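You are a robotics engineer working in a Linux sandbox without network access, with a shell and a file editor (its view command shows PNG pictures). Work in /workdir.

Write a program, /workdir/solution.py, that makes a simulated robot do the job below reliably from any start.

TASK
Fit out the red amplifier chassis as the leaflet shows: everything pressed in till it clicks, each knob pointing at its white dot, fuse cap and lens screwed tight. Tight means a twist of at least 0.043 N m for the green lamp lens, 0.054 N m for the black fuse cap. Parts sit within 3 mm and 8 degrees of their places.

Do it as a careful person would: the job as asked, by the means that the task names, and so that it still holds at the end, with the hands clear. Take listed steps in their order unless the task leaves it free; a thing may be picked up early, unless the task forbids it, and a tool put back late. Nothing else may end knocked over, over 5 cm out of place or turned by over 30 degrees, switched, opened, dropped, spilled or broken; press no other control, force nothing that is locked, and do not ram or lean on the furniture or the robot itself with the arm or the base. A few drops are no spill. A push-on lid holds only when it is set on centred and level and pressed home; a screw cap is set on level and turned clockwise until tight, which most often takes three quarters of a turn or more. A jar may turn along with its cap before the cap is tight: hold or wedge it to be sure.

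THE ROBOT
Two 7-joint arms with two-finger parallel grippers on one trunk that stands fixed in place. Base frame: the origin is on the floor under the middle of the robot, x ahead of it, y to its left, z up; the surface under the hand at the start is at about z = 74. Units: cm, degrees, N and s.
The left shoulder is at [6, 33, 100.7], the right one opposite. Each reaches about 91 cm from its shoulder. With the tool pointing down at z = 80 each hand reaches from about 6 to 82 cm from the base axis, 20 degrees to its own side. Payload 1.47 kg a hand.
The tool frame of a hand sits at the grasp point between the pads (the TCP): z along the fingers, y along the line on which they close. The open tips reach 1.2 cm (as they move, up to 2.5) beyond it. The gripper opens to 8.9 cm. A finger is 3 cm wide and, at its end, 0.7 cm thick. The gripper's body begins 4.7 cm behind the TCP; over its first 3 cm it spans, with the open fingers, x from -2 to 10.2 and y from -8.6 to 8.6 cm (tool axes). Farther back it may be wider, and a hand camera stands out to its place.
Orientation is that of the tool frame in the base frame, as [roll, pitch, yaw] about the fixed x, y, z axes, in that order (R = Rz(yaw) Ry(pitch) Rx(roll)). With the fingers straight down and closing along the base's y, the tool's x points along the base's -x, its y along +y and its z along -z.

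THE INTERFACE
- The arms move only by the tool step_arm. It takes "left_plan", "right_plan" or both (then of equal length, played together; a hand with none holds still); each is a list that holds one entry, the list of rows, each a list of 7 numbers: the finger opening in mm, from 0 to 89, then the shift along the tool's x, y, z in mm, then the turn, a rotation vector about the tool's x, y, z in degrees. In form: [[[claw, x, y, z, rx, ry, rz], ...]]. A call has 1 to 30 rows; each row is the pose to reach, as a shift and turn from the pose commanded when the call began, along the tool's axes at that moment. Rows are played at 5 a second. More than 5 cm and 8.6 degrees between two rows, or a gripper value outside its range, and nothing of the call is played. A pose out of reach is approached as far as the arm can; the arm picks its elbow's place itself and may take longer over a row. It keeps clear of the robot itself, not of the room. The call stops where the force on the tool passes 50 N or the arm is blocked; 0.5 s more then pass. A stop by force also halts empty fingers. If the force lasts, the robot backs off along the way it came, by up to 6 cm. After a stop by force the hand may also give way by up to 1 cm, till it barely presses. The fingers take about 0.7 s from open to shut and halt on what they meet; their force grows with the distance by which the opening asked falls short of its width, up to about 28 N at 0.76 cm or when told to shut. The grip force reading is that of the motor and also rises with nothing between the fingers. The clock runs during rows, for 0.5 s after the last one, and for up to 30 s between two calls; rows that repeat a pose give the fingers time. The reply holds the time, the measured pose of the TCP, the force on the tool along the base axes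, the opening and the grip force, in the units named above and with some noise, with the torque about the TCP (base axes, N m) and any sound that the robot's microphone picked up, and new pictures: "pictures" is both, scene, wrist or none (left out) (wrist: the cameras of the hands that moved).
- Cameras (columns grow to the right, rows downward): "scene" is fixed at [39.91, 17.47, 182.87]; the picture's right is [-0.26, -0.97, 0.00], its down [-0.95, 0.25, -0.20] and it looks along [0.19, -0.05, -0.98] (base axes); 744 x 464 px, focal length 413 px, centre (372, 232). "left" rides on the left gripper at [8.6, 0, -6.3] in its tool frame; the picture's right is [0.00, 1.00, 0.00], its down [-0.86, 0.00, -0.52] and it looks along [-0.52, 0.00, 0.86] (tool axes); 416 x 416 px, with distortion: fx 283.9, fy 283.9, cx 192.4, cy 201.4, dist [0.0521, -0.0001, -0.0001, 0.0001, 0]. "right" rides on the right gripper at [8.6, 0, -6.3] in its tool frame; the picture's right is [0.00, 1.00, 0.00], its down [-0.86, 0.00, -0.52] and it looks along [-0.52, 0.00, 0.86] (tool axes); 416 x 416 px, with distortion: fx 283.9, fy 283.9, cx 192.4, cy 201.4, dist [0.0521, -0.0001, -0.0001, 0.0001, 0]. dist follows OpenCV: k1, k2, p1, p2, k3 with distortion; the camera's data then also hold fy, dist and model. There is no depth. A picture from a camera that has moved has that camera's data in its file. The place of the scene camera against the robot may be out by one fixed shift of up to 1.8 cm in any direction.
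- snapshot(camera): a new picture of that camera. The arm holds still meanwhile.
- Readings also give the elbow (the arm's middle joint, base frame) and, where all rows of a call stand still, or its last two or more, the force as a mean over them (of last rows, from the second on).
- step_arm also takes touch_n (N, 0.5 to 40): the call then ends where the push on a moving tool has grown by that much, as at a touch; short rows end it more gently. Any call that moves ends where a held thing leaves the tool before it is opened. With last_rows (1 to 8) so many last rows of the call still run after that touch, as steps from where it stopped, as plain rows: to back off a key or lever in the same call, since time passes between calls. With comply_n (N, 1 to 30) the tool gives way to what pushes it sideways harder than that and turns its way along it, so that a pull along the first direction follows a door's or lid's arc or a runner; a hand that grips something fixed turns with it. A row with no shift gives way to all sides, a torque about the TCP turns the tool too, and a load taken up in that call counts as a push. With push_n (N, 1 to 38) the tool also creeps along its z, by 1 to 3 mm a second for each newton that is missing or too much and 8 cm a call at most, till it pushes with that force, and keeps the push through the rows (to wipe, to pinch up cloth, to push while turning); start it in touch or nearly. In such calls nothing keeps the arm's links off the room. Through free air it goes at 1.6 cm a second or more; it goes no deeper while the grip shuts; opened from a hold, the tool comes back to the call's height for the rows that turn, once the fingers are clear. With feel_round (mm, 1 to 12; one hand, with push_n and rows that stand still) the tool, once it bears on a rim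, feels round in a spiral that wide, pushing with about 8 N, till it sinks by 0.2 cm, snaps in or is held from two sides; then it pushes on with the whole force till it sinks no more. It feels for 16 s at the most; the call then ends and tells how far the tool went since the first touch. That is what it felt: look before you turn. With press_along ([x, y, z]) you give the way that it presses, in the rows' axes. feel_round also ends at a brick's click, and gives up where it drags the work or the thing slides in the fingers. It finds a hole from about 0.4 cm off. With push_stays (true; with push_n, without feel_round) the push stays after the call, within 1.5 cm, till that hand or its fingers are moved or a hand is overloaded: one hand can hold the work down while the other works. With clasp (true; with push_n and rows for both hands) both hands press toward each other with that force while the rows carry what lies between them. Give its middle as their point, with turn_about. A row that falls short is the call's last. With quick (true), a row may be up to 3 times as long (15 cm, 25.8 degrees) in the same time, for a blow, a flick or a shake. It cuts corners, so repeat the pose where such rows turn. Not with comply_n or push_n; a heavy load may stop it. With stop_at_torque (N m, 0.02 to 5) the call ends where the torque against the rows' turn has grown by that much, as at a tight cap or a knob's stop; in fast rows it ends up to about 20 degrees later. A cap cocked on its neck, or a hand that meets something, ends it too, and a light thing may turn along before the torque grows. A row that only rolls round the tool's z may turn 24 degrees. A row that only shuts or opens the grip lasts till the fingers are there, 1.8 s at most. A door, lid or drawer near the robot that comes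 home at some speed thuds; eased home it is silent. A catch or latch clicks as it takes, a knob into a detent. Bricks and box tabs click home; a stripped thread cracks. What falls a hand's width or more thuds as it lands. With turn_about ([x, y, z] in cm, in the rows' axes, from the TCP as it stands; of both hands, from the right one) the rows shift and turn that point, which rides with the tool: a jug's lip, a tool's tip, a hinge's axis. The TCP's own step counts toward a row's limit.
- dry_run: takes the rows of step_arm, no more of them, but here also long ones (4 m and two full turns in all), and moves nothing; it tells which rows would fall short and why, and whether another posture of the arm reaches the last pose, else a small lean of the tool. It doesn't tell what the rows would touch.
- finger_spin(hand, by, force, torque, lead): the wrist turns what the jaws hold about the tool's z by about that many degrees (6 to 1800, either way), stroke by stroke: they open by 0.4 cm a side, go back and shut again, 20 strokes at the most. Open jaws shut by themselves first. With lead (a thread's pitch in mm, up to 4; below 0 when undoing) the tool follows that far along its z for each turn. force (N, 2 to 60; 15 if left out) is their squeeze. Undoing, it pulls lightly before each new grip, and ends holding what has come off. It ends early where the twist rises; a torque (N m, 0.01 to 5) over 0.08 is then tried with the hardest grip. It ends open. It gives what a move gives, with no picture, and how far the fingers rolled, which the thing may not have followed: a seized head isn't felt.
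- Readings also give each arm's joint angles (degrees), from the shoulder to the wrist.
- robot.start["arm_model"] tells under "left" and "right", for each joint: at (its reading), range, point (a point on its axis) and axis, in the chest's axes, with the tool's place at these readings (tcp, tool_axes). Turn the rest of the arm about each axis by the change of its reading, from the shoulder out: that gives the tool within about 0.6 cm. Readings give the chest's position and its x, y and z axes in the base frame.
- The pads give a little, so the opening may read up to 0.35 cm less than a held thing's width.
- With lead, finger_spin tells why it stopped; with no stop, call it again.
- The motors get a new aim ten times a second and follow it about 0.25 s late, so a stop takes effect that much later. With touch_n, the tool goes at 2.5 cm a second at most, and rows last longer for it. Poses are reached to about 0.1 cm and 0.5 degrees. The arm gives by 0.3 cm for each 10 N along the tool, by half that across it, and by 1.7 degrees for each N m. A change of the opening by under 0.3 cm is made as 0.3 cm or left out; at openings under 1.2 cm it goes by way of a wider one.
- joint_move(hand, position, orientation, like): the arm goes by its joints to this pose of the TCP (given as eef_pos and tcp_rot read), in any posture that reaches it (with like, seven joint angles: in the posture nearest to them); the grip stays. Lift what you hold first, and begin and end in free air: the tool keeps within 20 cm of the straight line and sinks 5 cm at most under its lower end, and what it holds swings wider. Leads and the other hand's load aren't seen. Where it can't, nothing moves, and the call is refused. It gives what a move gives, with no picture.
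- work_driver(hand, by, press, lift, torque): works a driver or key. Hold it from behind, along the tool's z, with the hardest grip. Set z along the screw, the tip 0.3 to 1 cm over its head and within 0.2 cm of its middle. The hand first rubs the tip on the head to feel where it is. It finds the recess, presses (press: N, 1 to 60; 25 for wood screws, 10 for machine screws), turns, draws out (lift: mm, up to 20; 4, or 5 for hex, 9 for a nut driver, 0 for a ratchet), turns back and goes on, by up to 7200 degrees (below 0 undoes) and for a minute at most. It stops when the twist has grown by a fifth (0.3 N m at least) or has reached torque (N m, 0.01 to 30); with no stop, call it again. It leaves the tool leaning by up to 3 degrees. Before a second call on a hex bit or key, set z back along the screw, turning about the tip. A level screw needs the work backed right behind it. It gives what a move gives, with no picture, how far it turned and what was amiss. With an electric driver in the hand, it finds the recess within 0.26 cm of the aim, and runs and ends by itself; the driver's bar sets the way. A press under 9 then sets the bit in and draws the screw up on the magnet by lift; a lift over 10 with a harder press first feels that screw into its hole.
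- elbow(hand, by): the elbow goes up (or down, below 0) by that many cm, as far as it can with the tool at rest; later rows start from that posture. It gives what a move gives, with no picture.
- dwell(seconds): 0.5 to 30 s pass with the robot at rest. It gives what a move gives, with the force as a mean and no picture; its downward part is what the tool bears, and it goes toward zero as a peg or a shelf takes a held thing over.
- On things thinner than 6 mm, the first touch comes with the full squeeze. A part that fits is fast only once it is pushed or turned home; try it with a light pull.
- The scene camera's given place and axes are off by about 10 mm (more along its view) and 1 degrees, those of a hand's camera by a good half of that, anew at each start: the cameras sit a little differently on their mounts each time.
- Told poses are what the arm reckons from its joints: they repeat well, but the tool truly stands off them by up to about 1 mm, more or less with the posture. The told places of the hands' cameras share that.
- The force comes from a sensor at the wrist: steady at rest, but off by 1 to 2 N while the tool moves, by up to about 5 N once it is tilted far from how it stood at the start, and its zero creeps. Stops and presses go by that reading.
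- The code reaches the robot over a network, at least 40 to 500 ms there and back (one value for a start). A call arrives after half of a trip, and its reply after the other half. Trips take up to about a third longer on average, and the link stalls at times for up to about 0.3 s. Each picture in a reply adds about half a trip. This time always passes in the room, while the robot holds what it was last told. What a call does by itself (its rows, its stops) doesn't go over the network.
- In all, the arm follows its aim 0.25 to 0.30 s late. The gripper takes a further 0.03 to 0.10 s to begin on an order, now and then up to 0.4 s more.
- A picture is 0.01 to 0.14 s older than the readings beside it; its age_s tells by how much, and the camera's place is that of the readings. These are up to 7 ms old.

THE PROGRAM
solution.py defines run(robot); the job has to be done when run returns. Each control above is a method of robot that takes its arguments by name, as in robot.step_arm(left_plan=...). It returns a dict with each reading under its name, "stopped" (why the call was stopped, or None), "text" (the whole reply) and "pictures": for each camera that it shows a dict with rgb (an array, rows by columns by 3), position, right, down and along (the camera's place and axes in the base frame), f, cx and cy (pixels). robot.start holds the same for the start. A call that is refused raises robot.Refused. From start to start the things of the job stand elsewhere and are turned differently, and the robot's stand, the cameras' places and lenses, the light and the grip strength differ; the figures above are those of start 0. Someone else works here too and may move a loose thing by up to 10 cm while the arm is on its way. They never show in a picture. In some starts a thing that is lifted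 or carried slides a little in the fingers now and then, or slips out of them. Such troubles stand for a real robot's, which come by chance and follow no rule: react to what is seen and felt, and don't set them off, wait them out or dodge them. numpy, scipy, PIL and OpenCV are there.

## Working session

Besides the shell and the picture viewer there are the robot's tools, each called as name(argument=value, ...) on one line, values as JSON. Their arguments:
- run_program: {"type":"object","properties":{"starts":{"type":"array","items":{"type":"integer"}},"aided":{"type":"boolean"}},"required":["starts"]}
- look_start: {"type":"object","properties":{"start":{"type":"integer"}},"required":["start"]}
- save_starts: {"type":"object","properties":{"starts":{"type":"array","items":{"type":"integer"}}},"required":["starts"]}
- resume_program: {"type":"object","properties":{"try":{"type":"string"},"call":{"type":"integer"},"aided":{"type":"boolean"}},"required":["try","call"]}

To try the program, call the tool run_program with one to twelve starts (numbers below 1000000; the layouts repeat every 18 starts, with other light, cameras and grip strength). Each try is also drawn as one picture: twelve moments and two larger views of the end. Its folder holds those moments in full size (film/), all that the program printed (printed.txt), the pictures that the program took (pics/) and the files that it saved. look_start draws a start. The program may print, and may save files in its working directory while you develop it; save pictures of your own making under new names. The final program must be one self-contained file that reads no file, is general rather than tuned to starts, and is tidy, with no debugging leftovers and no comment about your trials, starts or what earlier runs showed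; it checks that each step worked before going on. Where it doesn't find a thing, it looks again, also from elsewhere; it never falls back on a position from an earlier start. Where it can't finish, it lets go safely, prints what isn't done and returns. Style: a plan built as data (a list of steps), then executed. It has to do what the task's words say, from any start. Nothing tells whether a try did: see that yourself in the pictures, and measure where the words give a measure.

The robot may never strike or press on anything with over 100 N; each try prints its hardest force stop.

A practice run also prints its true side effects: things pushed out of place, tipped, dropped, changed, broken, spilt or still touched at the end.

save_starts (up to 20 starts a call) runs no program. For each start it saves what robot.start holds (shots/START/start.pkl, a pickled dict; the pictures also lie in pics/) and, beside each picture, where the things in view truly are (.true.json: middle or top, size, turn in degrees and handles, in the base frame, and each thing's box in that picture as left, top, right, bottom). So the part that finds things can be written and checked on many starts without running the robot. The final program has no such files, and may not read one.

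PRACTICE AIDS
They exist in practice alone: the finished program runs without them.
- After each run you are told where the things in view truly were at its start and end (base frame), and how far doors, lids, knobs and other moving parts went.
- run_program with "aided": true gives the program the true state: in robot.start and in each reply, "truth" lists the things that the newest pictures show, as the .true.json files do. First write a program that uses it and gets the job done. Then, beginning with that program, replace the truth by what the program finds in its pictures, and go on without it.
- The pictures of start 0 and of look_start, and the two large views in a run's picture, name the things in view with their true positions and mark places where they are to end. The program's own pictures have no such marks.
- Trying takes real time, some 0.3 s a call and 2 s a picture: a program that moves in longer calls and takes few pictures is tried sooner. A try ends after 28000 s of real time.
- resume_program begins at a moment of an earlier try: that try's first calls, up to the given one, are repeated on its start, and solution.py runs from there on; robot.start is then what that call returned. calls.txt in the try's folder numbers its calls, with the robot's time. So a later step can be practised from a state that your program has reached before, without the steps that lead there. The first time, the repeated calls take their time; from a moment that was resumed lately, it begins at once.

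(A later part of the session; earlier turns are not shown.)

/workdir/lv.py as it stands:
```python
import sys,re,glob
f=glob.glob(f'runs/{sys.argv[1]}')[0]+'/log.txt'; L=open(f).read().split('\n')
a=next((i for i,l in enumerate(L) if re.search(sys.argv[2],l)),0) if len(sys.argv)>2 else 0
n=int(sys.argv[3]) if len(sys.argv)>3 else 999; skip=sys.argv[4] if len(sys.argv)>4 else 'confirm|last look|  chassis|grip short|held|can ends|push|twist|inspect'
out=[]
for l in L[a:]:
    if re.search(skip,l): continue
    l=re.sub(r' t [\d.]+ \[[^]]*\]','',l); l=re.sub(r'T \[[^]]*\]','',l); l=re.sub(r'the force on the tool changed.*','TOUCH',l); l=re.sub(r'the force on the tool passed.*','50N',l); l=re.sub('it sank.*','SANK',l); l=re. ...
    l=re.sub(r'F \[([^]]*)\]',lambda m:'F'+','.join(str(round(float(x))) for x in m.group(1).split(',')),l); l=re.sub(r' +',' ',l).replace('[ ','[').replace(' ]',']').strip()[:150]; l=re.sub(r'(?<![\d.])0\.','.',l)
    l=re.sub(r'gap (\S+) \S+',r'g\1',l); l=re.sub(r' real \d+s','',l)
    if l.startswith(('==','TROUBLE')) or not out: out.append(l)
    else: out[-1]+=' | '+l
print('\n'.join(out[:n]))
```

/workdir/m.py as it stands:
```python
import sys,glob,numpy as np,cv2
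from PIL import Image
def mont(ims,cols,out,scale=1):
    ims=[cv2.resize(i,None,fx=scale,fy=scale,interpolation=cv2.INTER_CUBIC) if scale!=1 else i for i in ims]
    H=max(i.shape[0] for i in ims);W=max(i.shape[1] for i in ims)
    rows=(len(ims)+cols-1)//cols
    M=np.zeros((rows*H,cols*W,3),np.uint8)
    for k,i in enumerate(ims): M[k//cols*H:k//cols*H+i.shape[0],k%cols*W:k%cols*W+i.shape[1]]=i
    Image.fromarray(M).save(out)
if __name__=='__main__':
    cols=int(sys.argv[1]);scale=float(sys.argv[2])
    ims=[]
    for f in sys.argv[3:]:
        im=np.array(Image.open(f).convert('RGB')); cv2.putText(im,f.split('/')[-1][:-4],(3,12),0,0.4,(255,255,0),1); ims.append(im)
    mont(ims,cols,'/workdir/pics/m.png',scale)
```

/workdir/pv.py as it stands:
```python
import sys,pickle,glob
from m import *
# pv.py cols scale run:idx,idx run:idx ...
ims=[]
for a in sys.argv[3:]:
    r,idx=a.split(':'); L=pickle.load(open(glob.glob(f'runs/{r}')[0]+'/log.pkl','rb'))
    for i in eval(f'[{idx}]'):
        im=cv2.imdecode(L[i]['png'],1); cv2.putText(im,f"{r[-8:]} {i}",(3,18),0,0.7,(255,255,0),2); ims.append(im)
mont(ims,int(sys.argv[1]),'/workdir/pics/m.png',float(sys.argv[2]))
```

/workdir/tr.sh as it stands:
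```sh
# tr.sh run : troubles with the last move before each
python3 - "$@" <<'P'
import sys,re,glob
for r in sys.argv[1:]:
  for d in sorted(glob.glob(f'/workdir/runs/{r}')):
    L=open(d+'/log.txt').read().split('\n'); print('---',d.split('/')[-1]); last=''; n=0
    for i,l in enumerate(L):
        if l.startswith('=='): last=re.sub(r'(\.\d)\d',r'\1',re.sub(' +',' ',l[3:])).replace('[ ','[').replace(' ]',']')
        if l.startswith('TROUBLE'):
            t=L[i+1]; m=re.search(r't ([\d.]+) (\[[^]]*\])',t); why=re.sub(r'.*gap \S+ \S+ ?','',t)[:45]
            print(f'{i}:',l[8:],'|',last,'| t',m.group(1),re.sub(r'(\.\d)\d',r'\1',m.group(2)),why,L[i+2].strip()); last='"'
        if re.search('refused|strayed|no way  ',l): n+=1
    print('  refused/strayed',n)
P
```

```bash
cd /workdir && sh tr.sh '030*'
```

```text
--- 030_start54
124: the preamp valve slipped from the fingers | preamp valve [44.9 -9.8 74.9] l 45 -> seat [76.8 27.5 79.9]  | t 609.6 [44.4, -9.1, 82.1]  #69
220: the shielding can 3 does not go into its place | shielding can [57.2 40. 75.3] l 52 -> seat [76.2 21.3 79.9]  | t 1134.7 [74.5, 21.9, 90.1]  #130
  refused/strayed 6
--- 030_start55
  refused/strayed 17
--- 030_start56
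106: the filter capacitor is not where it was | filter capacitor [71.9 -14.5 75.8] l 120 -> bench [55.0 7.7 75.8]  | t 847.4 [68.2, -11.6, 87.8]  #67
137: the output valve is not where it was | shielding can [55.4 42.9 75.4] l 90t-16 -> bench [56.4 41.0 74.1]  | t 1104.4 [54.7, 40.7, 81.0]  #95
180: the chassis is not to be found | " | t 1143.7 [54.7, 40.7, 89.1]  #96
194: the hand has no way to the filter capacitor | output valve [56.2 -11.7 75.6] l 45 -> rack [62.4 10.4 74.6]  | t 1362.8 [60.9, 10.6, 84.5]  #118
201: the hand has no way to the filter capacitor | " | t 1473.0 [75.2, 15.3, 95.1]  #136
  refused/strayed 3
--- 030_start61
  refused/strayed 6
--- 030_start68
  refused/strayed 6
--- 030_start70
224: the arm finds no way | shielding can [54.0 53.8 75.4] l 72t16 -> bench [50.0 -2.9 74.0]  | t 1119.1 [60.4, 6.8, 97.4]  #107
  refused/strayed 17
```

```bash
cd /workdir && python3 lv.py 030_start56 "." 60 | cut -c1-900
```

```text
overview .76 .68 | mount [.03 .06 .88] [-.62 .1 .63] chassis [84.68 14.8 74.11] 99.75 err [.08 .1] -.3 | bench [62.48 -7.93 74.11] .04 | found 18 weakest [('rectifier valve', .99, '#25 err [.03 -.05 .11]'), ('filter capacitor', .97, '#25 err [.02 .06 .16]')] | needs [-.15 -.15 -.15 -.15 5.6 -.15 -.15 3.6 -.15 -.15 2.6 6.6 2.6 14.6 10.6 8.6 5.6 3.6]
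== output valve [66.97 12.16 75.63] l 72wt-8 -> bench [59.71 -14.27 75.75] | touch [-.02 -. -.07] F0,0,1 g2.92 TOUCH
== preamp valve [66.17 35.04 75.11] l 90wt-8 -> bench [57.82 .39 75.11] | touch [.06 .04 -.02] F0,0,1 g2.0 TOUCH
== preamp valve [63.49 39.99 75.11] l 45 -> rack [62.45 33.57 74.96] | touch [-.01 -.03 .] F-1,1,1 g1.96 TOUCH | handle ((-2.3, 7.3), 0, 7.0) 9 [-4.37 5.79] F-1,-3,2 g7.0 | pulled F14,-12,-2 g7.0 | pulled F18,-16,-3 g7.0 | pulled F17,-17,-5 g7.0 | pulled F16,-19,-5 g7.0 | pulled F16,-21,-4 g7.0 | pulled F15,-22,-4 g7.0 | pulled F14,-23,-5 g7.0 | pulled F12,-25,-4 g7.0 | pulled F14,-25,-5 g7.0 | pulled F10,-26,0 g7.0 | pulled F9,-26,0 g7.0 | pulled F10,-26,-7 g7.0 | pulled F10,-26,-7 g7.0 | pulled F8,-26,-6 g7.0 | pulled F9,-25,-6 g7.0 | pulled F8,-26,-5 g7.0 | pulled F8,-26,-7 g7.0 | pulled F8,-26,-6 g7.0 | pulled F8,-25,-6 g7.0 | now [79.78 18.75] 86.5 wanted [80.32 20.59] 86.2 | needs [-.15 -.15 -.15 -.15 -.15 -.15 -.15 -.15 -.15 -.15 1.6 2.6 .6 3.6 1.6 -.15 -.15 -.15] | handle ((13.7, 7.3), 90, 4.7) 5 [-3.1 3.] F5,0,0 g4.6 | pulled F20,-2,-1 g4.6 | pulled F20,-5,0 g4.6 | pulled F18,-8
== shielding can [54.23 33.53 75.46] l 90 -> bench [56.45 35.07 74.11] | refused [-47.4 -28.8 63.4 138. -84.6 63.3 -63.3] [-75. -48. 95. 144. -115. 69. -97.] 2 | refused [-47.4 -28.8 63.4 138. -84.6 63.3 -63.3] [-47. -46. 82. 143. -117. 71. -89.] 1 | touch [.04 .04 -.12] F-1,2,0 g2.68 TOUCH
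== preamp valve [55.91 12.95 75.11] l 45 -> rack [62.46 23.17 74.96] | refused [63.6 23.6 -29.9 124.3 -60.8 36.7 -56.1] [57. 16. -46. 124. -46. -15. 40.] 0 | touch [.01 -.05 -.1] F-1,1,1 g2.04 TOUCH
== filter capacitor [71.9 -14.54 75.86] l 120 -> bench [55.01 7.72 75.86]
TROUBLE the filter capacitor is not where it was | then F0,0,0 g5.0 | #67 | found 18 weakest [('lamp lens', .98, '#83 err '), ('preamp valve', .88, '#83 err [-.1 .05 .11]')] | needs [-.15 -.15 -.15 -.15 -.15 -.15 -.15 -.15 -.15 -.15 -.15 -.15 -.15 -.15 -.15 -.15 -.15 -.15]
== preamp valve [54.93 .27 75.11] l 38 -> rack [62.46 28.37 74.96] | touch [-.02 -.06 .03] F-1,1,1 g2.04 TOUCH
== shielding can [55.43 42.95 75.46] l 90t-16 -> bench [56.45 41.07 74.11] | touch [.04 -.07 .] F-1,2,0 g2.6 TOUCH | no way [24.2 34.6 -25.7 153.3 -168.8 92.3 15.] [73. 25. -30. 119. 8. 9. 31.] True | no way [24.2 34.6 -25.7 153.3 -168.8 92.3 15.] [-. 28. 44. 115. -78. 23. 95.] True | no way [24.2 34.6 -25.7 153.3 -168.8 92.3 15.] [42. 23. -. 112. -13. 19. 44.] True | no way [24.2 34.6 -25.7 153.3 -168.8 92.3 15.] [56. 28. -10. 101. -28. 36. 90.] True | no way [24.2 34.6 -25.7 153.3 -168.8 92.3 15.] [2. 26. 35. 122. -24. 1. 14.] True | no way [24.2 34.6 -25.7 153.3 -168.8 92.3 15.] [10. 25. 30. 119. -8. 9. -31.] True | no way [24.2 34.6 -25.7 153.3 -168.8 92.3 15.] [-1. 28. 39. 121. -35. 4. -12.] True | no way [24.2 34.6 -25.7 153.3 -168.8 92.3 15.] [33. 23. 9. 112. 4. 18. -37.] True | no way [24.2 34.6 -25.7 153.3 -168.8 92.3 15.] [72. 24. -29. 123. -5. . 10.] True | no way [24.2 34.6 -
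TROUBLE the output valve is not where it was | then F-1,2,0 g3.72 | #95 | no way [41.6 14.9 -46.8 158.4 -175.2 78. 9.8] [14. 27. 1. 102. -1. 10. 1.] True | no way [41.6 14.9 -46.8 158.4 -175.2 78. 9.8] [2. 27. 12. 104. -23. 7. 18.] True | no way [41.6 14.9 -46.8 158.4 -175.2 78. 9.8] [43. 33. -30. 95. -11. 21. 49.] True | no way [41.6 14.9 -46.8 158.4 -175.2 78. 9.8] [11. 30. -. 92. 41. 27. -68.] True | no way [41.6 14.9 -46.8 158.4 -175.2 78. 9.8] [23. 29. -7. 98. -21. 15. 19.] True | no way [41.6 14.9 -46.8 158.4 -175.2 78. 9.8] [8. 25. -6. 103. 77. 31. -125.] True | no way [41.6 14.9 -46.8 158.4 -175.2 78. 9.8] [32. 30. -36. 101. 86. 43. -124.] True | no way [41.6 14.9 -46.8 158.4 -175.2 78. 9.8] [42. 51. -64. 102. -63. -54. 68.] True | no way [41.6 14.9 -46.8 158.4 -175.2 78. 9.8] [10. 35. -15. 84. 59. 55. -132.] True | no way [41.6 14.9 -46.8 158.4 -175.2 78. 9.8] [27. 37. -40. 103.
TROUBLE the chassis is not to be found | then F-1,2,0 g8.88 | #96 | found 18 weakest [('preamp valve', .95, '#112 err [-.05 .13 .11]'), ('preamp valve', .84, '#112 err [-.1 .05 .11]')] | needs [-.15 -.15 -.15 -.15 -.15 -.15 -.15 -.15 -.15 -.15 -.15 -.15 -.15 -.15 -.15 -.15 -.15 -.15]
== output valve [56.28 -11.71 75.63] l 45 -> rack [62.47 10.47 74.61] | touch [.02 -.07 -.08] F-1,1,1 g2.96 TOUCH
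TROUBLE the hand has no way to the filter capacitor | then F-1,1,0 g3.92 | #118 | found 18 weakest [('output valve', .91, '#134 err [-.03 -.01 .11]'), ('preamp valve', .88, '#134 err [-.1 .03 .11]')] | needs [-.15 -.15 -.15 -.15 -.15 -.15 -.15 -.15 -.15 -.15 -.15 -.15 -.15 -.15 -.15 -.15 -.15 -.15]
TROUBLE the hand has no way to the filter capacitor | then F0,0,0 g8.88 | #136 | 
```

View /workdir/runs/030_start56/film.png

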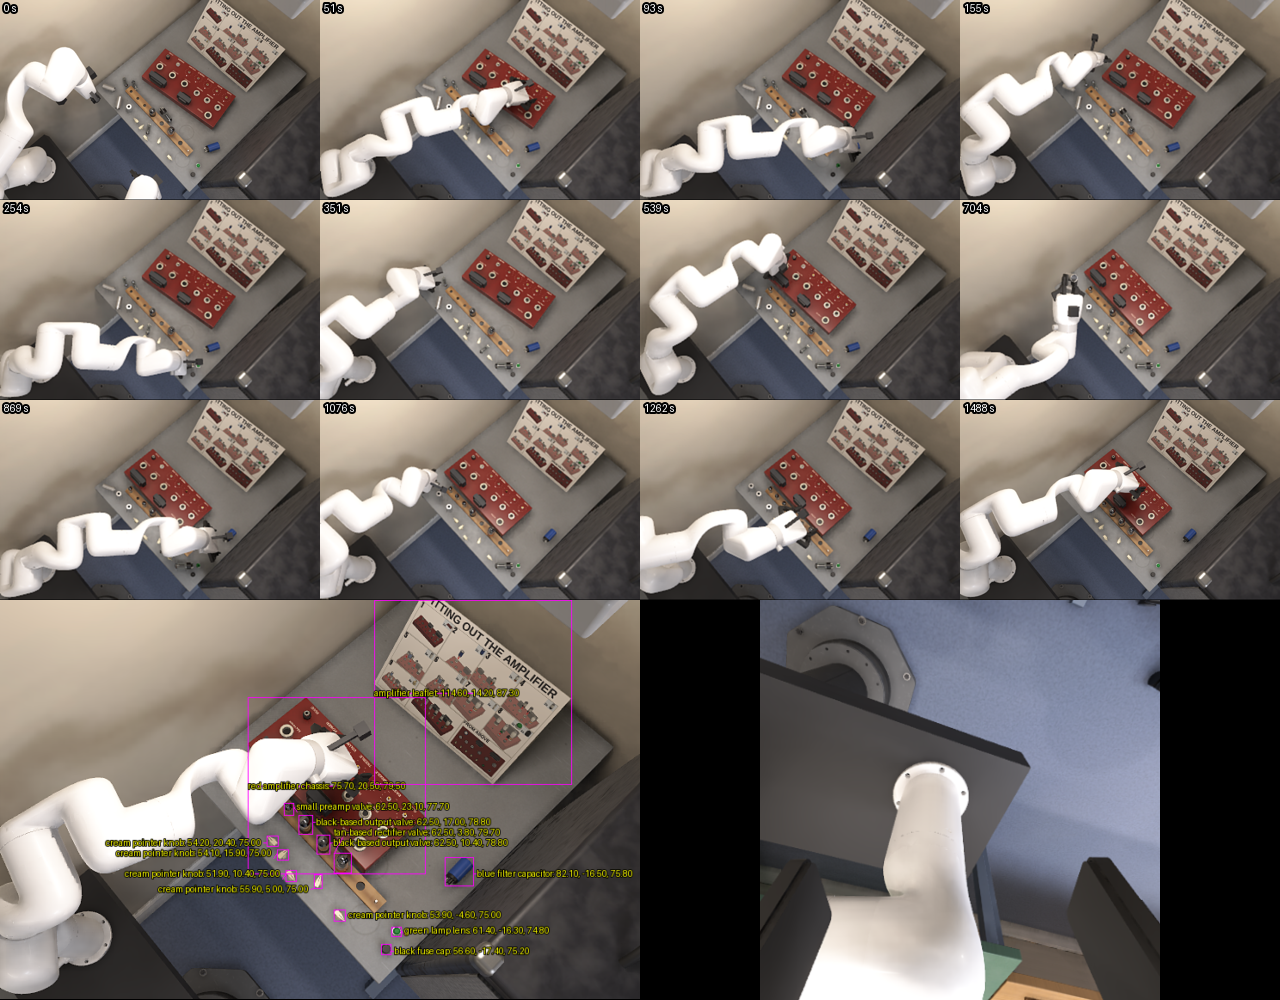

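```bash
cd /workdir && grep -H -E "TROUBLE.*(not where|moved)" runs/02[4-9]*/log.txt runs/030*/log.txt | head -40; echo; for s in 54 55 61 68 70; do echo "--- $s"; grep -E "RESULT" runs/030_start$s/log.txt | sed -e 's/  RESULT //' -e 's/#[0-9]* err//' -e 's/real.*//' | tr '\n' ';' | sed 's/  */ /g' | cut -c1-1200; echo; done
```

```text
runs/025_start4/log.txt:TROUBLE the preamp valve is not where it was
runs/026_start11/log.txt:TROUBLE the shielding can is not where it was
runs/026_start15/log.txt:TROUBLE the preamp valve is not where it was
runs/028_start48/log.txt:TROUBLE the fuse cap is not where it was
runs/030_start56/log.txt:TROUBLE the filter capacitor is not where it was
runs/030_start56/log.txt:TROUBLE the output valve is not where it was

--- 54
filter capacitor [-0.11 0.04 -0.07] tilt 2 yaw 43 ;rectifier valve [-0.02 0.04 -0.02] tilt 0 yaw -127 ;output valve 1 [-0.01 0.11 -0.02] tilt 0 yaw 2 ;output valve 2 [ 0.06 0.08 -0.02] tilt 0 yaw -109 ;preamp valve 1 [ 0.05 0.1 -0.12] tilt 0 yaw -98 ;preamp valve 2 [-0. 0.12 -0.12] tilt 1 yaw -75 ;preamp valve 3 [ 0.04 0.05 -0.02] tilt 0 yaw -76 ;shielding can 1 [ 0.05 0.1 -0.07] tilt 0 yaw -93 ;shielding can 2 [-0. 0.12 -0.07] tilt 0 yaw -104 ;shielding can 3 [ 0.04 0.05 -0.07] tilt 0 yaw -77 ;fuse [0.01 0.06 0.03] tilt 0 yaw 17 ;lamp lens ;fuse cap ;knob 1 [ 0. -0.01 -3.52] tilt 0 yaw 0 ;knob 2 [ 0.1 0.11 -0.02] tilt 0 yaw 0 ;knob 3 [ 0.1 0.03 -0.02] tilt 0 yaw 0 ;knob 4 [ 0.1 0.06 -0.02] tilt 0 yaw 0 ;knob 5 [ 0.1 0.08 -0.02] tilt 0 yaw 0 ;

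--- 55
filter capacitor [-0.05 -0.03 0.02] tilt 0 yaw 61 ;rectifier valve [ 0.04 -0.03 0.07] tilt 0 yaw 82 ;output valve 1 [ 0.01 -0.02 0.07] tilt 0 yaw -151 ;output valve 2 [-0.01 -0.02 0.07] tilt 0 yaw -166 ;preamp valve 1 [ 0.01 -0.01 -0.03] tilt 1 yaw 2 ;preamp valve 2 [-0.01 -0.01 0.07] tilt 0 yaw 106 ;preamp valve 3 [-0.03 -0.02 0.07] tilt 0 yaw 84 ;shielding can 1 [ 0.01 -0.01 0.02] tilt 0 yaw -10 ;shielding can 2 [-0.01 -0.01 0.02] tilt 0 yaw 73 ;shielding can 3 [-0.03 -0.02 0.02] tilt 0 yaw 87 ;fuse [ 0.04 -0.03 0.12] tilt 0 yaw -101 ;lamp lens ;fuse cap ;knob 1 [30.71 -7.4 6.17] tilt 0 yaw -152 ;knob 2 [-0.03 -0.01 0.07] tilt 0 yaw 1 ;knob 3 [-0.06 -0.01 0.07] tilt 0 yaw -0 ;knob 4 [-0.1 -0.01 0.07] tilt 0 yaw 1 ;knob 5 [-0.04 -0.01 0.07] tilt 0 yaw 1 ;

--- 61
filter capacitor [-0.11 0.08 0.08] tilt 1 yaw 91 ;rectifier valve [-0.04 -0.01 0.13] tilt 2 yaw -141 ;output valve 1 [ 0.01 -0.02 0.13] tilt 1 yaw 122 ;output valve 2 [-0.02 0.06 0.13] tilt 0 yaw 105 ;preamp valve 1 [-0.09 0.04 0.03] tilt 0 yaw -0 ;preamp valve 2 [-0.04 -0.01 0.03] tilt 0 yaw 30 ;preamp valve 3 [-0.08 0.04 0.03] tilt 1 yaw 65 ;shielding can 1 [-0.09 0.04 0.08] tilt 0 yaw 75 ;shielding can 2 [-0.04 -0.01 0.08] tilt 0 yaw 81 ;shielding can 3 [0.02 0.04 0.08] tilt 0 yaw 87 ;fuse [-0.01 -0.02 0.18] tilt 0 yaw -127 ;lamp lens ;fuse cap ;knob 1 [ 25.36 -14.19 6.23] tilt 0 yaw -148 ;knob 2 [-0.11 -0.02 0.13] tilt 0 yaw -1 ;knob 3 [-0.09 0.04 0.13] tilt 0 yaw -0 ;knob 4 [-0.07 0.01 0.13] tilt 0 yaw -0 ;knob 5 [-0.05 -0.03 0.13] tilt 0 yaw -0 ;

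--- 68
filter capacitor [ 0.03 0.08 -0.04] tilt 1 yaw -75 ;rectifier valve [0.09 0.09 0.01] tilt 0 yaw 4 ;output valve 1 [0.06 0.08 0.01] tilt 0 yaw -3 ;output valve 2 [0.04 0.08 0.01] tilt 0 yaw 10 ;preamp valve 1 [ 0.01 0.08 -0.09] tilt 1 yaw -90 ;preamp valve 2 [0.11 0.08 0.01] tilt 0 yaw -80 ;preamp valve 3 [ 0.01 0.08 -0.09] tilt 2 yaw -108 ;shielding can 1 [ 0.11 0.08 -0.04] tilt 0 yaw -88 ;shielding can 2 [ 0.11 0.08 -0.04] tilt 0 yaw -97 ;shielding can 3 [ 0.11 0.08 -0.04] tilt 0 yaw -80 ;fuse [0.09 0.07 0.06] tilt 0 yaw 10 ;lamp lens ;fuse cap ;knob 1 [0.08 0.07 0.01] tilt 0 yaw 0 ;knob 2 [0.07 0.07 0.01] tilt 0 yaw 0 ;knob 3 [0.06 0.07 0.01] tilt 0 yaw -1 ;knob 4 [0.06 0.07 0.01] tilt 0 yaw 0 ;knob 5 [ 0.15 -5.53 0.01] tilt 0 yaw 0 ;

--- 70
filter capacitor [0.06 0.1 0.03] tilt 0 yaw 109 ;rectifier valve [0.05 0.02 0.08] tilt 1 yaw 87 ;output valve 1 [-0.02 0.1 0.08] tilt 0 yaw -159 ;output valve 2 [-0.01 0.08 0.08] tilt 0 yaw 58 ;preamp valve 1 [-0.02 0.1 0.08] tilt 0 yaw -174 ;preamp valve 2 [-0.02 0.13 -0.02] tilt 0 yaw 49 ;preamp valve 3 [-0.02 0.07 -0.02] tilt 0 yaw 104 ;shielding can 1 [-0.02 0.1 0.03] tilt 0 yaw 162 ;shielding can 2 [-0.02 0.13 0.03] tilt 0 yaw 5 ;shielding can 3 [-0.02 0.17 0.03] tilt 0 yaw 72 ;fuse [-0.02 0.01 0.13] tilt 0 yaw 43 ;lamp lens ;fuse cap ;knob 1 [-0.05 0.14 0.08] tilt 0 yaw -1 ;knob 2 [-0.03 0.08 0.08] tilt 0 yaw 0 ;knob 3 [0.79 5.62 0.08] tilt 0 yaw 0 ;knob 4 [0. 0.06 0.08] tilt 0 yaw -1 ;knob 5 [0.02 0.1 0.08] tilt 0 yaw 0 ;
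```

```bash
cd /workdir && sed -n 95,140p runs/030_start56/log.txt | cut -c1-220 | grep -v "no way" ; sed -n 215,232p runs/030_start70/log.txt | cut -c1-220; python3 pv.py 4 0.75 030_start56:64,65,66,67,83,94,95,96
```

```text
  held #57 err [-0.   -0.08 -0.04] tilt 0
  touch [ 0.04  0.04 -0.12] t 723.4 [55.14, 35.06, 77.33] F [-1.1, 1.6, 0.3] T [-0.03, -0.01, -0.23] gap 2.68 23.9 the force on the tool changed by as much as was as
  confirm 1.2 [0.08 0.04] 0.4 #59 err [0.11 0.15 0.11]
== preamp valve [55.91 12.95 75.11] l 45 -> rack [62.46 23.17 74.96] 
  grip short t 777.6 [54.71, 12.04, 77.22] F [-0.7, 0.7, 0.1] T [-0.09, -0.05, -0.09] gap 2.04 26.2 
    refused [ 63.6  23.6 -29.9 124.3 -60.8  36.7 -56.1] [ 57.  16. -46. 124. -46. -15.  40.] 0
  held #61 err [-0.03  0.09 -0.03] tilt 0
  touch [ 0.01 -0.05 -0.1 ] t 807.3 [60.38, 23.5, 79.21] F [-0.9, 0.9, 1.1] T [-0.05, -0.03, -0.04] gap 2.04 26.9 the force on the tool changed by as much as was as
  confirm 1.25 [-0.02  0.  ] 0.0 #63 err [0.   0.06 0.16]
== filter capacitor [ 71.9  -14.54  75.86] l 120 -> bench [55.01  7.72 75.86] 
  last look 0.07 [0.76 8.56]
  confirm 0.1 [ 1.94 -1.64] 11.4 #66 err [ 1.94 -1.58  0.16]
TROUBLE the filter capacitor is not where it was
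  then t 847.4 [68.27, -11.64, 87.85] F [-0.3, 0.3, 0.3] T [-0.03, -0.03, 0.03] gap 5.0 0.0 
      #67
  chassis (array([0.01, 0.03]), np.float64(0.02)) err [-0.01  0.09] 0.1
   found 18 weakest [('lamp lens', 0.98, '#83 err '), ('preamp valve', 0.88, '#83 err [-0.1   0.05  0.11]')]
   can ends 0.71
  chassis (array([0.01, 0.04]), np.float64(0.04)) err [-0.01  0.09] 0.1
needs [-0.15 -0.15 -0.15 -0.15 -0.15 -0.15 -0.15 -0.15 -0.15 -0.15 -0.15 -0.15 -0.15 -0.15 -0.15 -0.15 -0.15 -0.15]
  confirm 1.26 [ 0.04 -0.08] 0.0 #88 err [ 0.03 -0.03  0.11]
== preamp valve [54.93  0.27 75.11] l 38 -> rack [62.46 28.37 74.96] 
  grip short t 1005.2 [53.94, 0.36, 77.08] F [-0.6, 1.1, 0.1] T [-0.09, -0.04, -0.09] gap 2.04 25.8 
  held #90 err [-0.02 -0.02  0.05] tilt 0
  touch [-0.02 -0.06  0.03] t 1028.3 [60.48, 28.48, 78.84] F [-0.8, 0.6, 0.6] T [-0.08, -0.06, -0.03] gap 2.04 26.2 the force on the tool changed by as much as was as
  confirm 1.0 [ 0.1 -0.1] 0.8 #92 err [0.03 0.05 0.16]
== shielding can [55.43 42.95 75.46] l 90t-16 -> bench [56.45 41.07 74.11] 
  last look 1.07 [0.07 0.4 ]
  confirm 0.94 [-0.06 -0.02] 0.4 #93 err [-0.03  0.03  0.16]
  grip short t 1066.9 [54.78, 43.07, 77.13] F [-0.4, 0.4, -0.1] T [-0.05, -0.06, 0.0] gap 2.64 22.9 
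  held #94 err [ 0.03 -0.01  0.08] tilt 0
  touch [ 0.04 -0.07  0.  ] t 1099.5 [54.78, 40.72, 77.6] F [-1.4, 1.8, -0.1] T [0.01, -0.06, -0.28] gap 2.6 22.8 the force on the tool changed by as much as was as
  confirm 0.0 [-0.6 -0.6] 8.7 #94 err [-0.52 -0.55  0.03]
TROUBLE the output valve is not where it was
  then t 1104.4 [54.74, 40.76, 81.06] F [-1.4, 2.0, -0.5] T [0.01, -0.08, -0.3] gap 3.72 0.1 
      #95
  RESULT shielding can 1 #102 err [-0.02  0.1   0.03] tilt 0 yaw 162 real 920s
  chassis (array([-0.  ,  0.02]), np.float64(0.01)) err [0.09 0.12] -0.4
  confirm 1.06 [0.   0.38] 1.2 #105 err [0.03 0.49 0.13]
== shielding can [54.03 53.89 75.43] l 72t16 -> bench [50.04 -2.93 74.08] 
  last look 1.23 [0.32 1.21]
  confirm 1.15 [-0.04 -0.36] 1.2 #106 err [-0.01  0.13  0.13]
  grip short t 1106.0 [54.58, 52.88, 77.47] F [-0.6, -0.6, 1.3] T [0.01, -0.15, -0.05] gap 2.59 23.3 
    refused [ 82.2 -11.7 -65.9 120.   -5.9  -4.2 -35.5] [123. -33. -91. 128.  -4. -36. -47.] 2
    strayed [ 145.  -70. -107.  136.   -7.  -69.  -52.] [  59.7   10.6  -35.9  135.8  173.    54.  -158.9]
    no way [  59.7   10.6  -35.9  135.8  173.    54.  -158.9] [ 164.  -78. -121.  139.   -2.  -77.  -63.] True
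TROUBLE the arm finds no way
  then t 1119.1 [60.4, 6.8, 97.49] F [0.3, -0.7, 0.9] T [0.08, 0.13, 0.06] gap 2.59 23.6 
      #107
  held #108 err [-0.08  0.07 -0.25] tilt 90
  touch [-0.03  0.01 -0.33] t 1149.6 [49.5, -3.99, 77.21] F [-0.3, -0.7, 1.6] T [0.12, -0.02, 0.03] gap 2.59 23.9 the force on the tool changed by as much as was as
  chassis (array([0.01, 0.  ]), np.float64(0.0)) err [0.09 0.12] -0.4
  inspect #110 0.44 [0.04 0.  ]
  inspect #111 0.45 [0.38 0.  ]
```

```bash
cd /workdir && grep -H -E "TROUBLE.*(slipped)" runs/02[0-9]*/log.txt runs/030*/log.txt | head -40; for d in runs/02[3-9]* runs/030*; do echo -n "$(basename $d):$(grep -c '^==' $d/log.txt) "; done; echo; python3 lv.py 028_start40 "RESULT fuse cap" 12 | cut -c1-500
```

```text
runs/025_start7/log.txt:TROUBLE the knob slipped from the fingers
runs/028_start40/log.txt:TROUBLE the knob slipped from the fingers
runs/030_start54/log.txt:TROUBLE the preamp valve slipped from the fingers
023_start24:1 024_start25:0 025_start10:24 025_start4:15 025_start7:41 026_start11:20 026_start12:20 026_start13:23 026_start14:6 026_start15:24 026_start16:0 026_start17:21 026_start2:40 027_start14:0 028_start36:21 028_start37:18 028_start38:3 028_start40:24 028_start43:15 028_start48:20 028_start50:0 028_start52:23 029_start36:0 030_start54:22 030_start55:23 030_start56:9 030_start61:23 030_start68:22 030_start70:23 
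RESULT fuse cap #147 err
== knob [52.85 6. 75.03] s 0 -> seat [71.5 31.98 80.13] | touch [.12 .03 1.02] F0,0,1 g1.2 TOUCH | heard snap | RESULT knob 1 #153 err [.08 -.02 .03] tilt 0 yaw 0
== knob [58.29 32.28 75.03] s 8 -> seat [71.5 26.38 80.13] | touch [-.03 -. .82] F0,0,0 g1.2 TOUCH | heard snap | RESULT knob 2 #159 err [.08 -.02 .03] tilt 0 yaw 0
== knob [55.35 16.76 75.03] s 0 -> seat [71.49 20.78 80.13]
TROUBLE the knob slipped from the fingers | heard thud | #164 | found 2 weakest [('knob', 1.05, '#178 err [3.31 -5.68 .03]'), ('knob', 1.04, '#178 err [.16 -.04 .03]')] | found 2 weakest [('knob', 1.05, '#190 err [.14 -.04 .03]'), ('knob', 1.05, '#190 err [3.33 -5.68 .03]')]
== knob [54.15 12.28 75.03] s 0 -> seat [71.49 20.78 80.13] | touch [-. -.03 .07] F0,0,0 g1.2 TOUCH | heard snap | RESULT knob 3 #196 err [.07 -.02 .03] tilt 0 yaw 0
== knob [55.79 .22 75.03] s 0 -> seat [71.49 15.18 80.13] | touch [.02 -.02 .85] F-1,0,0 g1.2 TOUCH | heard snap | RESULT knob 4 #202 err [.07 -5.62 .03] tilt 0 yaw 0
TROUBLE no knob is to be found | then F-1,-2,0 g2.2 | #204 | found 0 weakest [] | found 0 weakest []
TROUBLE no knob is to be found | then F-1,-2,0 g8.88 | #232 | found 0 weakest [] | found 0 weakest []
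TROUBLE no knob is to be found | then F-1,-2,0 g8.88 | #260 | found 0 weakest [] | found 0 weakest []
TROUBLE no knob is to be found | then F-1,-2,0 g8.88 | #288 | 
```

```bash
cd /workdir && cat mock2.py; ls runs/030_start56 runs/030_start56/film; head -c 600 runs/030_start56/calls.txt; grep -h -E "refused|strayed" runs/030*/log.txt | cut -c1-150
```

```text
from common import *
for f in ('d_hand','e_plan'): exec(compile(open(f'/workdir/src/{f}.py').read(),f'/workdir/src/{f}.py','exec'))
from multiprocessing import Pool
WORLDS=pickle.load(open('worlds.pkl','rb'))
class R: pass
def setup(s):
    r=R(); r.start=pickle.load(open(f'shots/{s}/start.pkl','rb')); rd=dict(r.start)
    h,o=Hand(r,'left',rd),Hand(r,'right',rd); h.other,o.other=o,h
    T=pose((22,-30,108),pointing(20)); q,ok=o.arm.solve(o.arm.seeds(T),T,60); rd['right_joint angles']=q[ok][np.argmin(np.abs(q[ok]-o.joints).sum(1))]
    B,C,P=WORLDS[s]; W=World(B.copy(),C.copy()); W.parts=[Part(KINDS[k],f.copy(),ft) for k,f,ft in P]
    return h,W,Planner(h,W),rd
def gtag(m):
    g=m.grasp; t=np.degrees(np.arcsin(m.pick.frame[2,1]))
    return ('E' if g.width!=m.part.kind.width else f"{np.degrees(np.arccos(min(1,-g.tool[2,2]))):.0f}"+('' if g.firm else 'w'))+(f't{t:.0f}' if abs(t)>3 else '')
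def short(k): return k.name.split()[-1][:4] if k.name.split()[-1]!='valve' else k.name[:3]
def one(s):
    h,W,PL,rd=setup(s); out=[f'L{s}:']; t0=time.time()
    for _ in range(5):
        lim=PL.reach_limits(); pulls=[] if lim is None else PL.pulls(lim)
        if not pulls: out.append('' if lim is None else 'STILLFAR'); break
        W.reserved=Solids([box(*CHASSIS,f) for _,fs in pulls for f in fs])
        for _ in range(8):
            try: m=PL.clearing_move()
            except Trouble: out.append('!NOCLEAR'); break
            if not m: break
            m.part.frame=m.put.frame; out.append(f'[{short(m.part.kind)}{gtag(m)}>{m.put.goal.place[:2]}]')
        hd,fs=pulls[0]; g=PL.handle_grip(hd)
        out.append(f'PULL{len(pulls)}({hd[0][0]}/{hd[1]},{g and round(np.degrees(np.arccos(min(1,-g.tool[2,2]))))},{(fs[-1]-W.chassis)[:2,3].round(1)},{heading(fs[-1][:3,0]):.0f})'); W.move_chassis(fs[-1])
    W.reserved=Solids(); pickle.dump((W.bench,W.chassis),open(f'/tmp/ch{s}.pkl','wb'))
    for step in PLAN:
        o=short(step.kind)
        for n in range(5):
            try: m=PL.next_move(step)
            except Trouble as e:
                p=W.loose(step.kind)[0]; o+=f'!FAIL{apply(inverse(W.bench),p.middle)[:2].round(0)}{"s" if p.stands else "l"}'; p.frame=W.seat(step); p.fitted=True; break
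            PL.left.setdefault(m.part,[]).append(m.part.frame); m.part.frame=m.put.frame; rd['left_joint angles']=m.put.q
            if m.put.goal.place=='seat': m.part.fitted=True; o+=f'{gtag(m)}'+(f'/{m.put.goal.sweep}' if step.torque else ''); break
            o+=f'[{"" if m.part.kind is step.kind else short(m.part.kind)}{gtag(m)}>{m.put.goal.place[:2]}{"s" if m.part.stands else "l"}]'
        else:
            p=W.loose(step.kind)[0]; o+=f'!LOOP{apply(inverse(W.bench),p.middle)[:2].round(0)}'; p.frame=W.seat(step); p.fitted=True
        out.append(o)
    return ' '.join(out)+f' ({time.time()-t0:.0f}s)'
if __name__=='__main__':
    for o in Pool(2).imap(one,[int(a) for a in sys.argv[1:]] or sorted(WORLDS)): print(o,flush=True)
runs/030_start56:
calls.txt
film
film.png
log.pkl
log.txt
pics
printed.txt
solution.py

runs/030_start56/film:
00_0s.png
01_51s.png
02_93s.png
03_155s.png
04_254s.png
05_351s.png
06_539s.png
07_704s.png
08_869s.png
09_1076s.png
10_1262s.png
11_1488s.png
1 1.6 s step_arm
2 3.2 s joint_move
3 5.7 s joint_move
4 8.1 s joint_move
5 9.4 s joint_move
6 12.2 s joint_move
7 15.0 s joint_move
8 16.7 s dwell
9 17.1 s snapshot
10 20.4 s step_arm
11 22.3 s joint_move
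12 24.7 s joint_move
13 26.6 s dwell
14 26.9 s snapshot
15 29.4 s joint_move
16 31.1 s dwell
17 31.5 s snapshot
18 34.1 s joint_move
19 35.9 s dwell
20 36.3 s snapshot
21 39.7 s joint_move
22 40.9 s joint_move
23 42.7 s dwell
24 43.1 s snapshot
25 44.9 s joint_move
26 47.3 s joint_move
27 49.4 s joint_move
28 51.2 s dwell
29 51.6 s snapshot
30 54.9 s joint_move
31 57.4 s joint_move
32 59.1 s    refused [ 37.7  27.3 -26.5  97.8  98.8  23.3  -0.8] [ 34.  32. -34. 100. 125.   5.  89.] 1
    refused [ -56.4  -14.5   75.2  153.2  151.     8.8 -120.8] [-26. -10.  39. 118. 141.  17. -33.] 0
    refused [ 33.   23.3   0.2 102.6  -2.4 -14.6  64.5] [ 32.  45. -57.  98. -74. -33.  94.] 0
    refused [ 11.4  21.6   1.4 112.6  23.5  -7.3 -22. ] [ 49.  17. -44. 112. 121.  -3.  59.] 0
    refused [ 30.4  19.5 -21.3 112.2  73.   -5.3  17.8] [ 49.  17. -44. 112. 121.  -3.  59.] 2
    strayed [ 33.  -0.  -5. 142.  58. -11. -34.] [ 16.4  -1.3   8.7 145.   40.4 -11.  -18.1]
    refused [ 12.2 -27.1  47.8 151.9 133.3 -32.8  -0.2] [-26. -59. 115. 151. 160. -21. -28.] 1
    refused [ -6.4 -41.7  81.8 151.8 144.2 -27.3 -11. ] [-26. -59. 115. 151. 160. -21. -28.] 2
    refused [ 75.7  56.6 -57.3  87.4 -96.5 -55.4 -80. ] [ 68.  44. -51.  97. -98.  -0. -58.] 0
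    refused [ 66.7  42.9 -48.1  97.6 -97.9   1.5 -59.6] [ 47.  24. -27.  97. -39.  47. -39.] 1
    refused [-59.9   2.2  69.3 131.4 112.7  -1.9 -77.7] [-38.  26.  68. 123.  82. -17.   3.] 1
    refused [-36.6  24.8  66.3 123.4  82.1 -15.6   3.9] [-16.  50.  67. 115.  52. -31.  83.] 1
    refused [ 30.8  34.6  -8.6  92.6 -58.   -6.5 -18.7] [  21.   27.  -12.   83. -127.   -6.  -23.] 1
    refused [ -86.7  -40.3   91.8  153.5 -161.7    8.3 -149.8] [ -62.  -18.   71.  131. -112.   23.  -92.] 2
    refused [ -49.9    5.6   66.6  139.9 -131.2   14.2 -135.8] [-24.  26.  42. 101. -48.  37. -45.] 1
    refused [ -49.9    5.6   66.6  139.9 -131.2   14.2 -135.8] [-37.  16.  54. 121. -90.  25. -91.] 2
    refused [  1.3   6.2  40.2 115.2  73.5 -10.7 118.9] [-14.  36.  42. 120.  40. -31. 129.] 0
    refused [ -67.9  -27.6   81.5  153.  -164.3    5.5 -165.3] [ -35.    5.   51.  115. -167.  -10.  -99.] 1
    refused [ -51.1  -11.    65.6  133.8 -163.7   -2.7 -134.1] [ -35.    5.   51.  115. -167.  -10.  -99.] 2
    refused [  21.1   28.7  -13.6   85.5 -137.   -27.4   49.6] [ 20.  39.  -1.  68. -74.  14.  43.] 1
    refused [  20.6   33.8   -7.7   76.2 -107.7   -6.9   48.8] [ 20.  39.  -1.  68. -74.  14.  43.] 2
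    refused [  18.9   41.7   -8.6   99.2 -107.8  -53.9   30.3] [ 36.  41. -26.  74. -42.  -4.  11.] 0
    refused [  35.9   33.8  -19.2   84.9 -122.1  -36.6    8.7] [ 37.  29. -18.  78. -84.  -6.   5.] 2
    refused [-47.4 -28.8  63.4 138.  -84.6  63.3 -63.3] [ -75.  -48.   95.  144. -115.   69.  -97.] 2
    refused [-47.4 -28.8  63.4 138.  -84.6  63.3 -63.3] [ -47.  -46.   82.  143. -117.   71.  -89.] 1
    refused [ 63.6  23.6 -29.9 124.3 -60.8  36.7 -56.1] [ 57.  16. -46. 124. -46. -15.  40.] 0
    refused [ 36.2  32.2 -25.   74.1 -36.   47.3   7.4] [ 28.  35. -10.  51.   6.  58.  64.] 2
    refused [ 36.2  32.2 -25.   74.1 -36.   47.3   7.4] [34. 33. -0. 64. 17. 90. 53.] 0
    refused [ 94.3  62.7 -74.9 124.6 -53.8 -54.1 -93.7] [ 70.  36. -45. 111.  26. -16. -83.] 0
    refused [ -9.8  64.   75.7 124.3  53.9 -55.4  92.5] [-17.  23.  56. 120.  16. -19.  11.] 0
    refused [ 28.3  52.1  -2.5  51.8  22.6  65.1 -39.8] [  -2.   61.   21.   39.  -25.   65. -131.] 0
    strayed [ -18.   -2.    6.  144. -119.  -20.   73.] [  11.2   -1.7  -22.6  143.  -122.   -19.9   75.3]
    refused [-20.8 -42.6  90.1 139.3  77.5  11.4 -70.2] [-30. -66. 121. 148. 109.   0. -69.] 2
    refused [-14.6 -48.5  86.1 136.4 111.7   4.6 -75. ] [-40. -66. 126. 152. 151.  -1. -52.] 0
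    refused [-14.6 -48.5  86.1 136.4 111.7   4.6 -75. ] [-27. -57. 106. 144. 132.   2. -64.] 2
    strayed [-20. -70. 107. 136. 109. -30. -31.] [ -6.6 -90.6  86.8 156.9  -7.2  -0.1  82.9]
    refused [-18.2 -82.7 106.7 151.9  56.2  -5.2  21.7] [-30. -75. 127. 146. 123.  -9. -43.] 1
    refused [-18.2 -82.7 106.7 151.9  56.2  -5.2  21.7] [-24. -79. 117. 149.  90.  -7. -10.] 2
    refused [ 82.2 -11.7 -65.9 120.   -5.9  -4.2 -35.5] [123. -33. -91. 128.  -4. -36. -47.] 2
    strayed [ 145.  -70. -107.  136.   -7.  -69.  -52.] [  59.7   10.6  -35.9  135.8  173.    54.  -158.9]
    refused [-50.3 -64.4 117.3 150.  149.1  -4.9 -43.2] [-28. -74. 105. 150. 169.  18. -63.] 1
    refused [-50.3 -64.4 117.3 150.  149.1  -4.9 -43.2] [-39. -69. 111. 150. 159.   7. -53.] 2
    refused [-50.3 -64.4 117.3 150.  149.1  -4.9 -43.2] [-36. -81.  97. 145. 146. -19. -41.] 0
    refused [-50.3 -64.4 117.3 150.  149.1  -4.9 -43.2] [-43. -73. 107. 147. 148. -12. -42.] 2
    refused [-50.3 -64.4 117.3 150.  149.1  -4.9 -43.2] [-45. -46. 131. 142. 128.  -5. -50.] 0
    refused [-47.8 -55.2 124.5 145.7 139.2  -5.2 -46.8] [-45. -46. 131. 142. 128.  -5. -50.] 2
    refused [-10.5 -77.4 110.1 149.6 143.4   2.7 -44.9] [-28. -74. 105. 150. 169.  18. -63.] 0
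    refused [-18.3 -77.  108.  150.5 153.9  11.6 -50.5] [-28. -74. 105. 150. 169.  18. -63.] 2
    refused [-11.9 -74.5 117.1 150.7 142.8  21.5 -31.3] [-25. -81. 107. 151. 161.  21. -48.] 0
    refused [-18.2 -78.7 112.3 151.  150.7  21.6 -37.6] [-25. -81. 107. 151. 161.  21. -48.] 2
    refused [109.  -18.2 -89.9 106.7 -45.9  45.4 -54.2] [ 78.   9. -76.  88. -15.  50.  20.] 2
    refused [109.  -18.2 -89.9 106.7 -45.9  45.4 -54.2] [ 80.   7. -82.  84. -34.  54.  41.] 1
    refused [ 50.4  33.3 -75.2  61.5 -22.   62.2 136.3] [ 17.  64. -49.  50.  48.  58. 169.] 0
    refused [ 13.3  34.4 -16.8  62.2 -65.4 -19.3   0.8] [ 13.  41. -14.  61. -31.  13.   2.] 1
    strayed [ 61.  39. -51. 117.   4. -11.  50.] [ 60.   39.5 -45.  114.5  34.4 -10.8  20.5]
```

```bash
cd /workdir && grep -n -B6 -A4 "slipped" runs/028_start40/log.txt | cut -c1-200; grep -n -B6 -A6 "slipped" runs/025_start7/log.txt | cut -c1-200;  grep -n -B6 -A8 "slipped" runs/030_start54/log.txt | cut -c1-200; python3 - <<'P'
import re
for r,t0,t1 in (('028_start40',2290,2330),('030_start54',595,612)):
    pass
P
```

```text
444-  chassis (array([0.03, 0.01]), np.float64(0.01)) err [-0.01 -0.02] -0.0
445-  confirm 1.09 [-0.02 -0.02] 0.0 #162 err [0.13 0.01 0.03]
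446-== knob [55.35 16.76 75.03] s 0 -> seat [71.49 20.78 80.13] 
447-  last look 1.03 [0.04 0.  ]
448-  confirm 1.05 [ 0.   -0.02] 0.6 #163 err [ 0.13 -0.    0.03]
449-  grip short 0.08 t 2830.9 [54.99, 16.75, 77.81] F [-0.1, -0.4, 1.0] T [0.09, -0.04, 0.02] gap 1.2 24.7 
450:TROUBLE the knob slipped from the fingers
451-  then t 2833.7 [54.9, 16.76, 82.76] F [-0.7, -0.3, -0.2] T [0.09, -0.1, 0.01] gap 0.2 0.1 the held thing left the tool; the commanded pose i
452-    heard  thud
453-      #164
454-   found 2 weakest [('knob', 1.05, '#178 err [ 3.31 -5.68  0.03]'), ('knob', 1.04, '#178 err [ 0.16 -0.04  0.03]')]
469-  confirm 1.03 [ 0.02 -0.02] 0.6 #396 err [-0.16 -0.07  0.08]
470-== knob [60.41 45.9  75.08] s 0 -> bench [58.89 47.42 74.08] 
471-  last look 0.95 [0.06 0.63]
472-  confirm 0.99 [ 0.02 -0.  ] 0.6 #397 err [-0.14 -0.07  0.08]
473-  grip short 0.06 t 4767.7 [60.79, 46.02, 77.8] F [0.1, -1.0, 0.1] T [0.16, 0.01, -0.03] gap 1.19 25.4 
474-  held #398 err [-0.13 -0.08  0.03] tilt 0
475:TROUBLE the knob slipped from the fingers
476-  then t 4787.3 [59.34, 47.5, 78.46] F [-0.1, -1.0, 0.8] T [0.14, 0.02, -0.01] gap 0.19 0.1 the force on the tool changed by as much as was as
477-      #399
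119-  grip short t 565.0 [44.72, 44.12, 77.44] F [-0.4, -0.3, 0.1] T [0.02, 0.0, 0.1] gap 1.96 25.6 
120-  held #65 err [ 0.06 -0.01 -0.11] tilt 90
121-  touch [ 0.    0.03 -0.06] t 581.0 [44.38, -9.23, 77.46] F [-1.3, -0.1, 0.4] T [-0.05, -0.1, 0.11] gap 1.96 25.8 the force on the tool changed by as much as was as
122-  confirm 1.24 [-0.04  0.1 ] 0.4 #67 err [ 0.06  0.07 -0.02]
123-== preamp valve [44.96 -9.83 74.98] l 45 -> seat [76.8  27.52 79.93] 
124-  grip short t 607.1 [44.38, -9.2, 77.08] F [-0.8, -0.3, -0.4] T [-0.02, -0.1, 0.14] gap 1.96 26.4 
125:TROUBLE the preamp valve slipped from the fingers
126-  then t 609.6 [44.43, -9.16, 82.1] F [-0.5, -0.1, -0.8] T [-0.03, -0.11, 0.12] gap 1.96 0.0 
127-      #69
128-  held #70 err [0.03 0.08 0.01] tilt 90
129-  touch [ 0.01 -0.01  0.  ] t 624.6 [44.41, -6.32, 77.07] F [-0.4, -0.1, 0.1] T [-0.01, -0.04, 0.1] gap 1.96 26.5 the force on the tool changed by as much as was as
130-  chassis (array([-0.03,  0.02]), np.float64(0.01)) err [-0.05  0.12] -0.1
131-  inspect #72 0.41 [0.16 0.  ]
132-  inspect #73 0.43 [0.46 0.  ]
133-  inspect #74 0.29 [0.11 0.  ]
```

```bash
cd /workdir && sed -n 210,226p runs/030_start54/log.txt | cut -c1-200; python3 pv.py 3 1.0 030_start54:128,129,130
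```

```text
  push [-0.02 -0.02 -0.  ] t 1078.0 [75.0, 27.63, 83.83] F [-6.1, 0.3, 16.1] T [0.03, -0.14, 0.26] gap 2.6 24.3 
    heard  snap
  push [-0.02  0.   -0.08] t 1079.0 [74.98, 27.67, 83.74] F [-6.8, 0.6, 16.9] T [0.07, -0.27, 0.2] gap 2.6 23.3 
  inspect #124 0.58 [0.02 0.  ]
  RESULT shielding can 2 #124 err [-0.    0.12 -0.07] tilt 0 yaw -104 real 959s
  chassis (array([-0.01,  0.01]), np.float64(0.03)) err [-0.05  0.12] -0.1
  confirm 0.83 [-0.06  0.  ] 0.4 #127 err [-0.04  0.1   0.03]
== shielding can [57.26 40.   75.33] l 52 -> seat [76.24 21.35 79.93] 
  grip short t 1119.6 [57.55, 39.13, 77.07] F [-0.4, -1.2, -1.2] T [0.25, 0.02, -0.08] gap 2.68 23.7 
  held #129 err [-0.03  0.   -0.11] tilt 3
  touch [0.03 0.28 6.19] t 1134.7 [74.53, 21.91, 90.12] F [-0.7, -0.9, -0.8] T [0.06, -0.11, 0.23] gap 2.68 24.7 
TROUBLE the shielding can 3 does not go into its place
  then t 1134.7 [74.53, 21.91, 90.12] F [-0.7, -0.9, -0.8] T [0.06, -0.11, 0.23] gap 2.68 24.7 
      #130
    refused [ 11.4  21.6   1.4 112.6  23.5  -7.3 -22. ] [ 49.  17. -44. 112. 121.  -3.  59.] 0
    refused [ 30.4  19.5 -21.3 112.2  73.   -5.3  17.8] [ 49.  17. -44. 112. 121.  -3.  59.] 2
  held #131 err [-0.06  0.02 -0.01] tilt 93
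```

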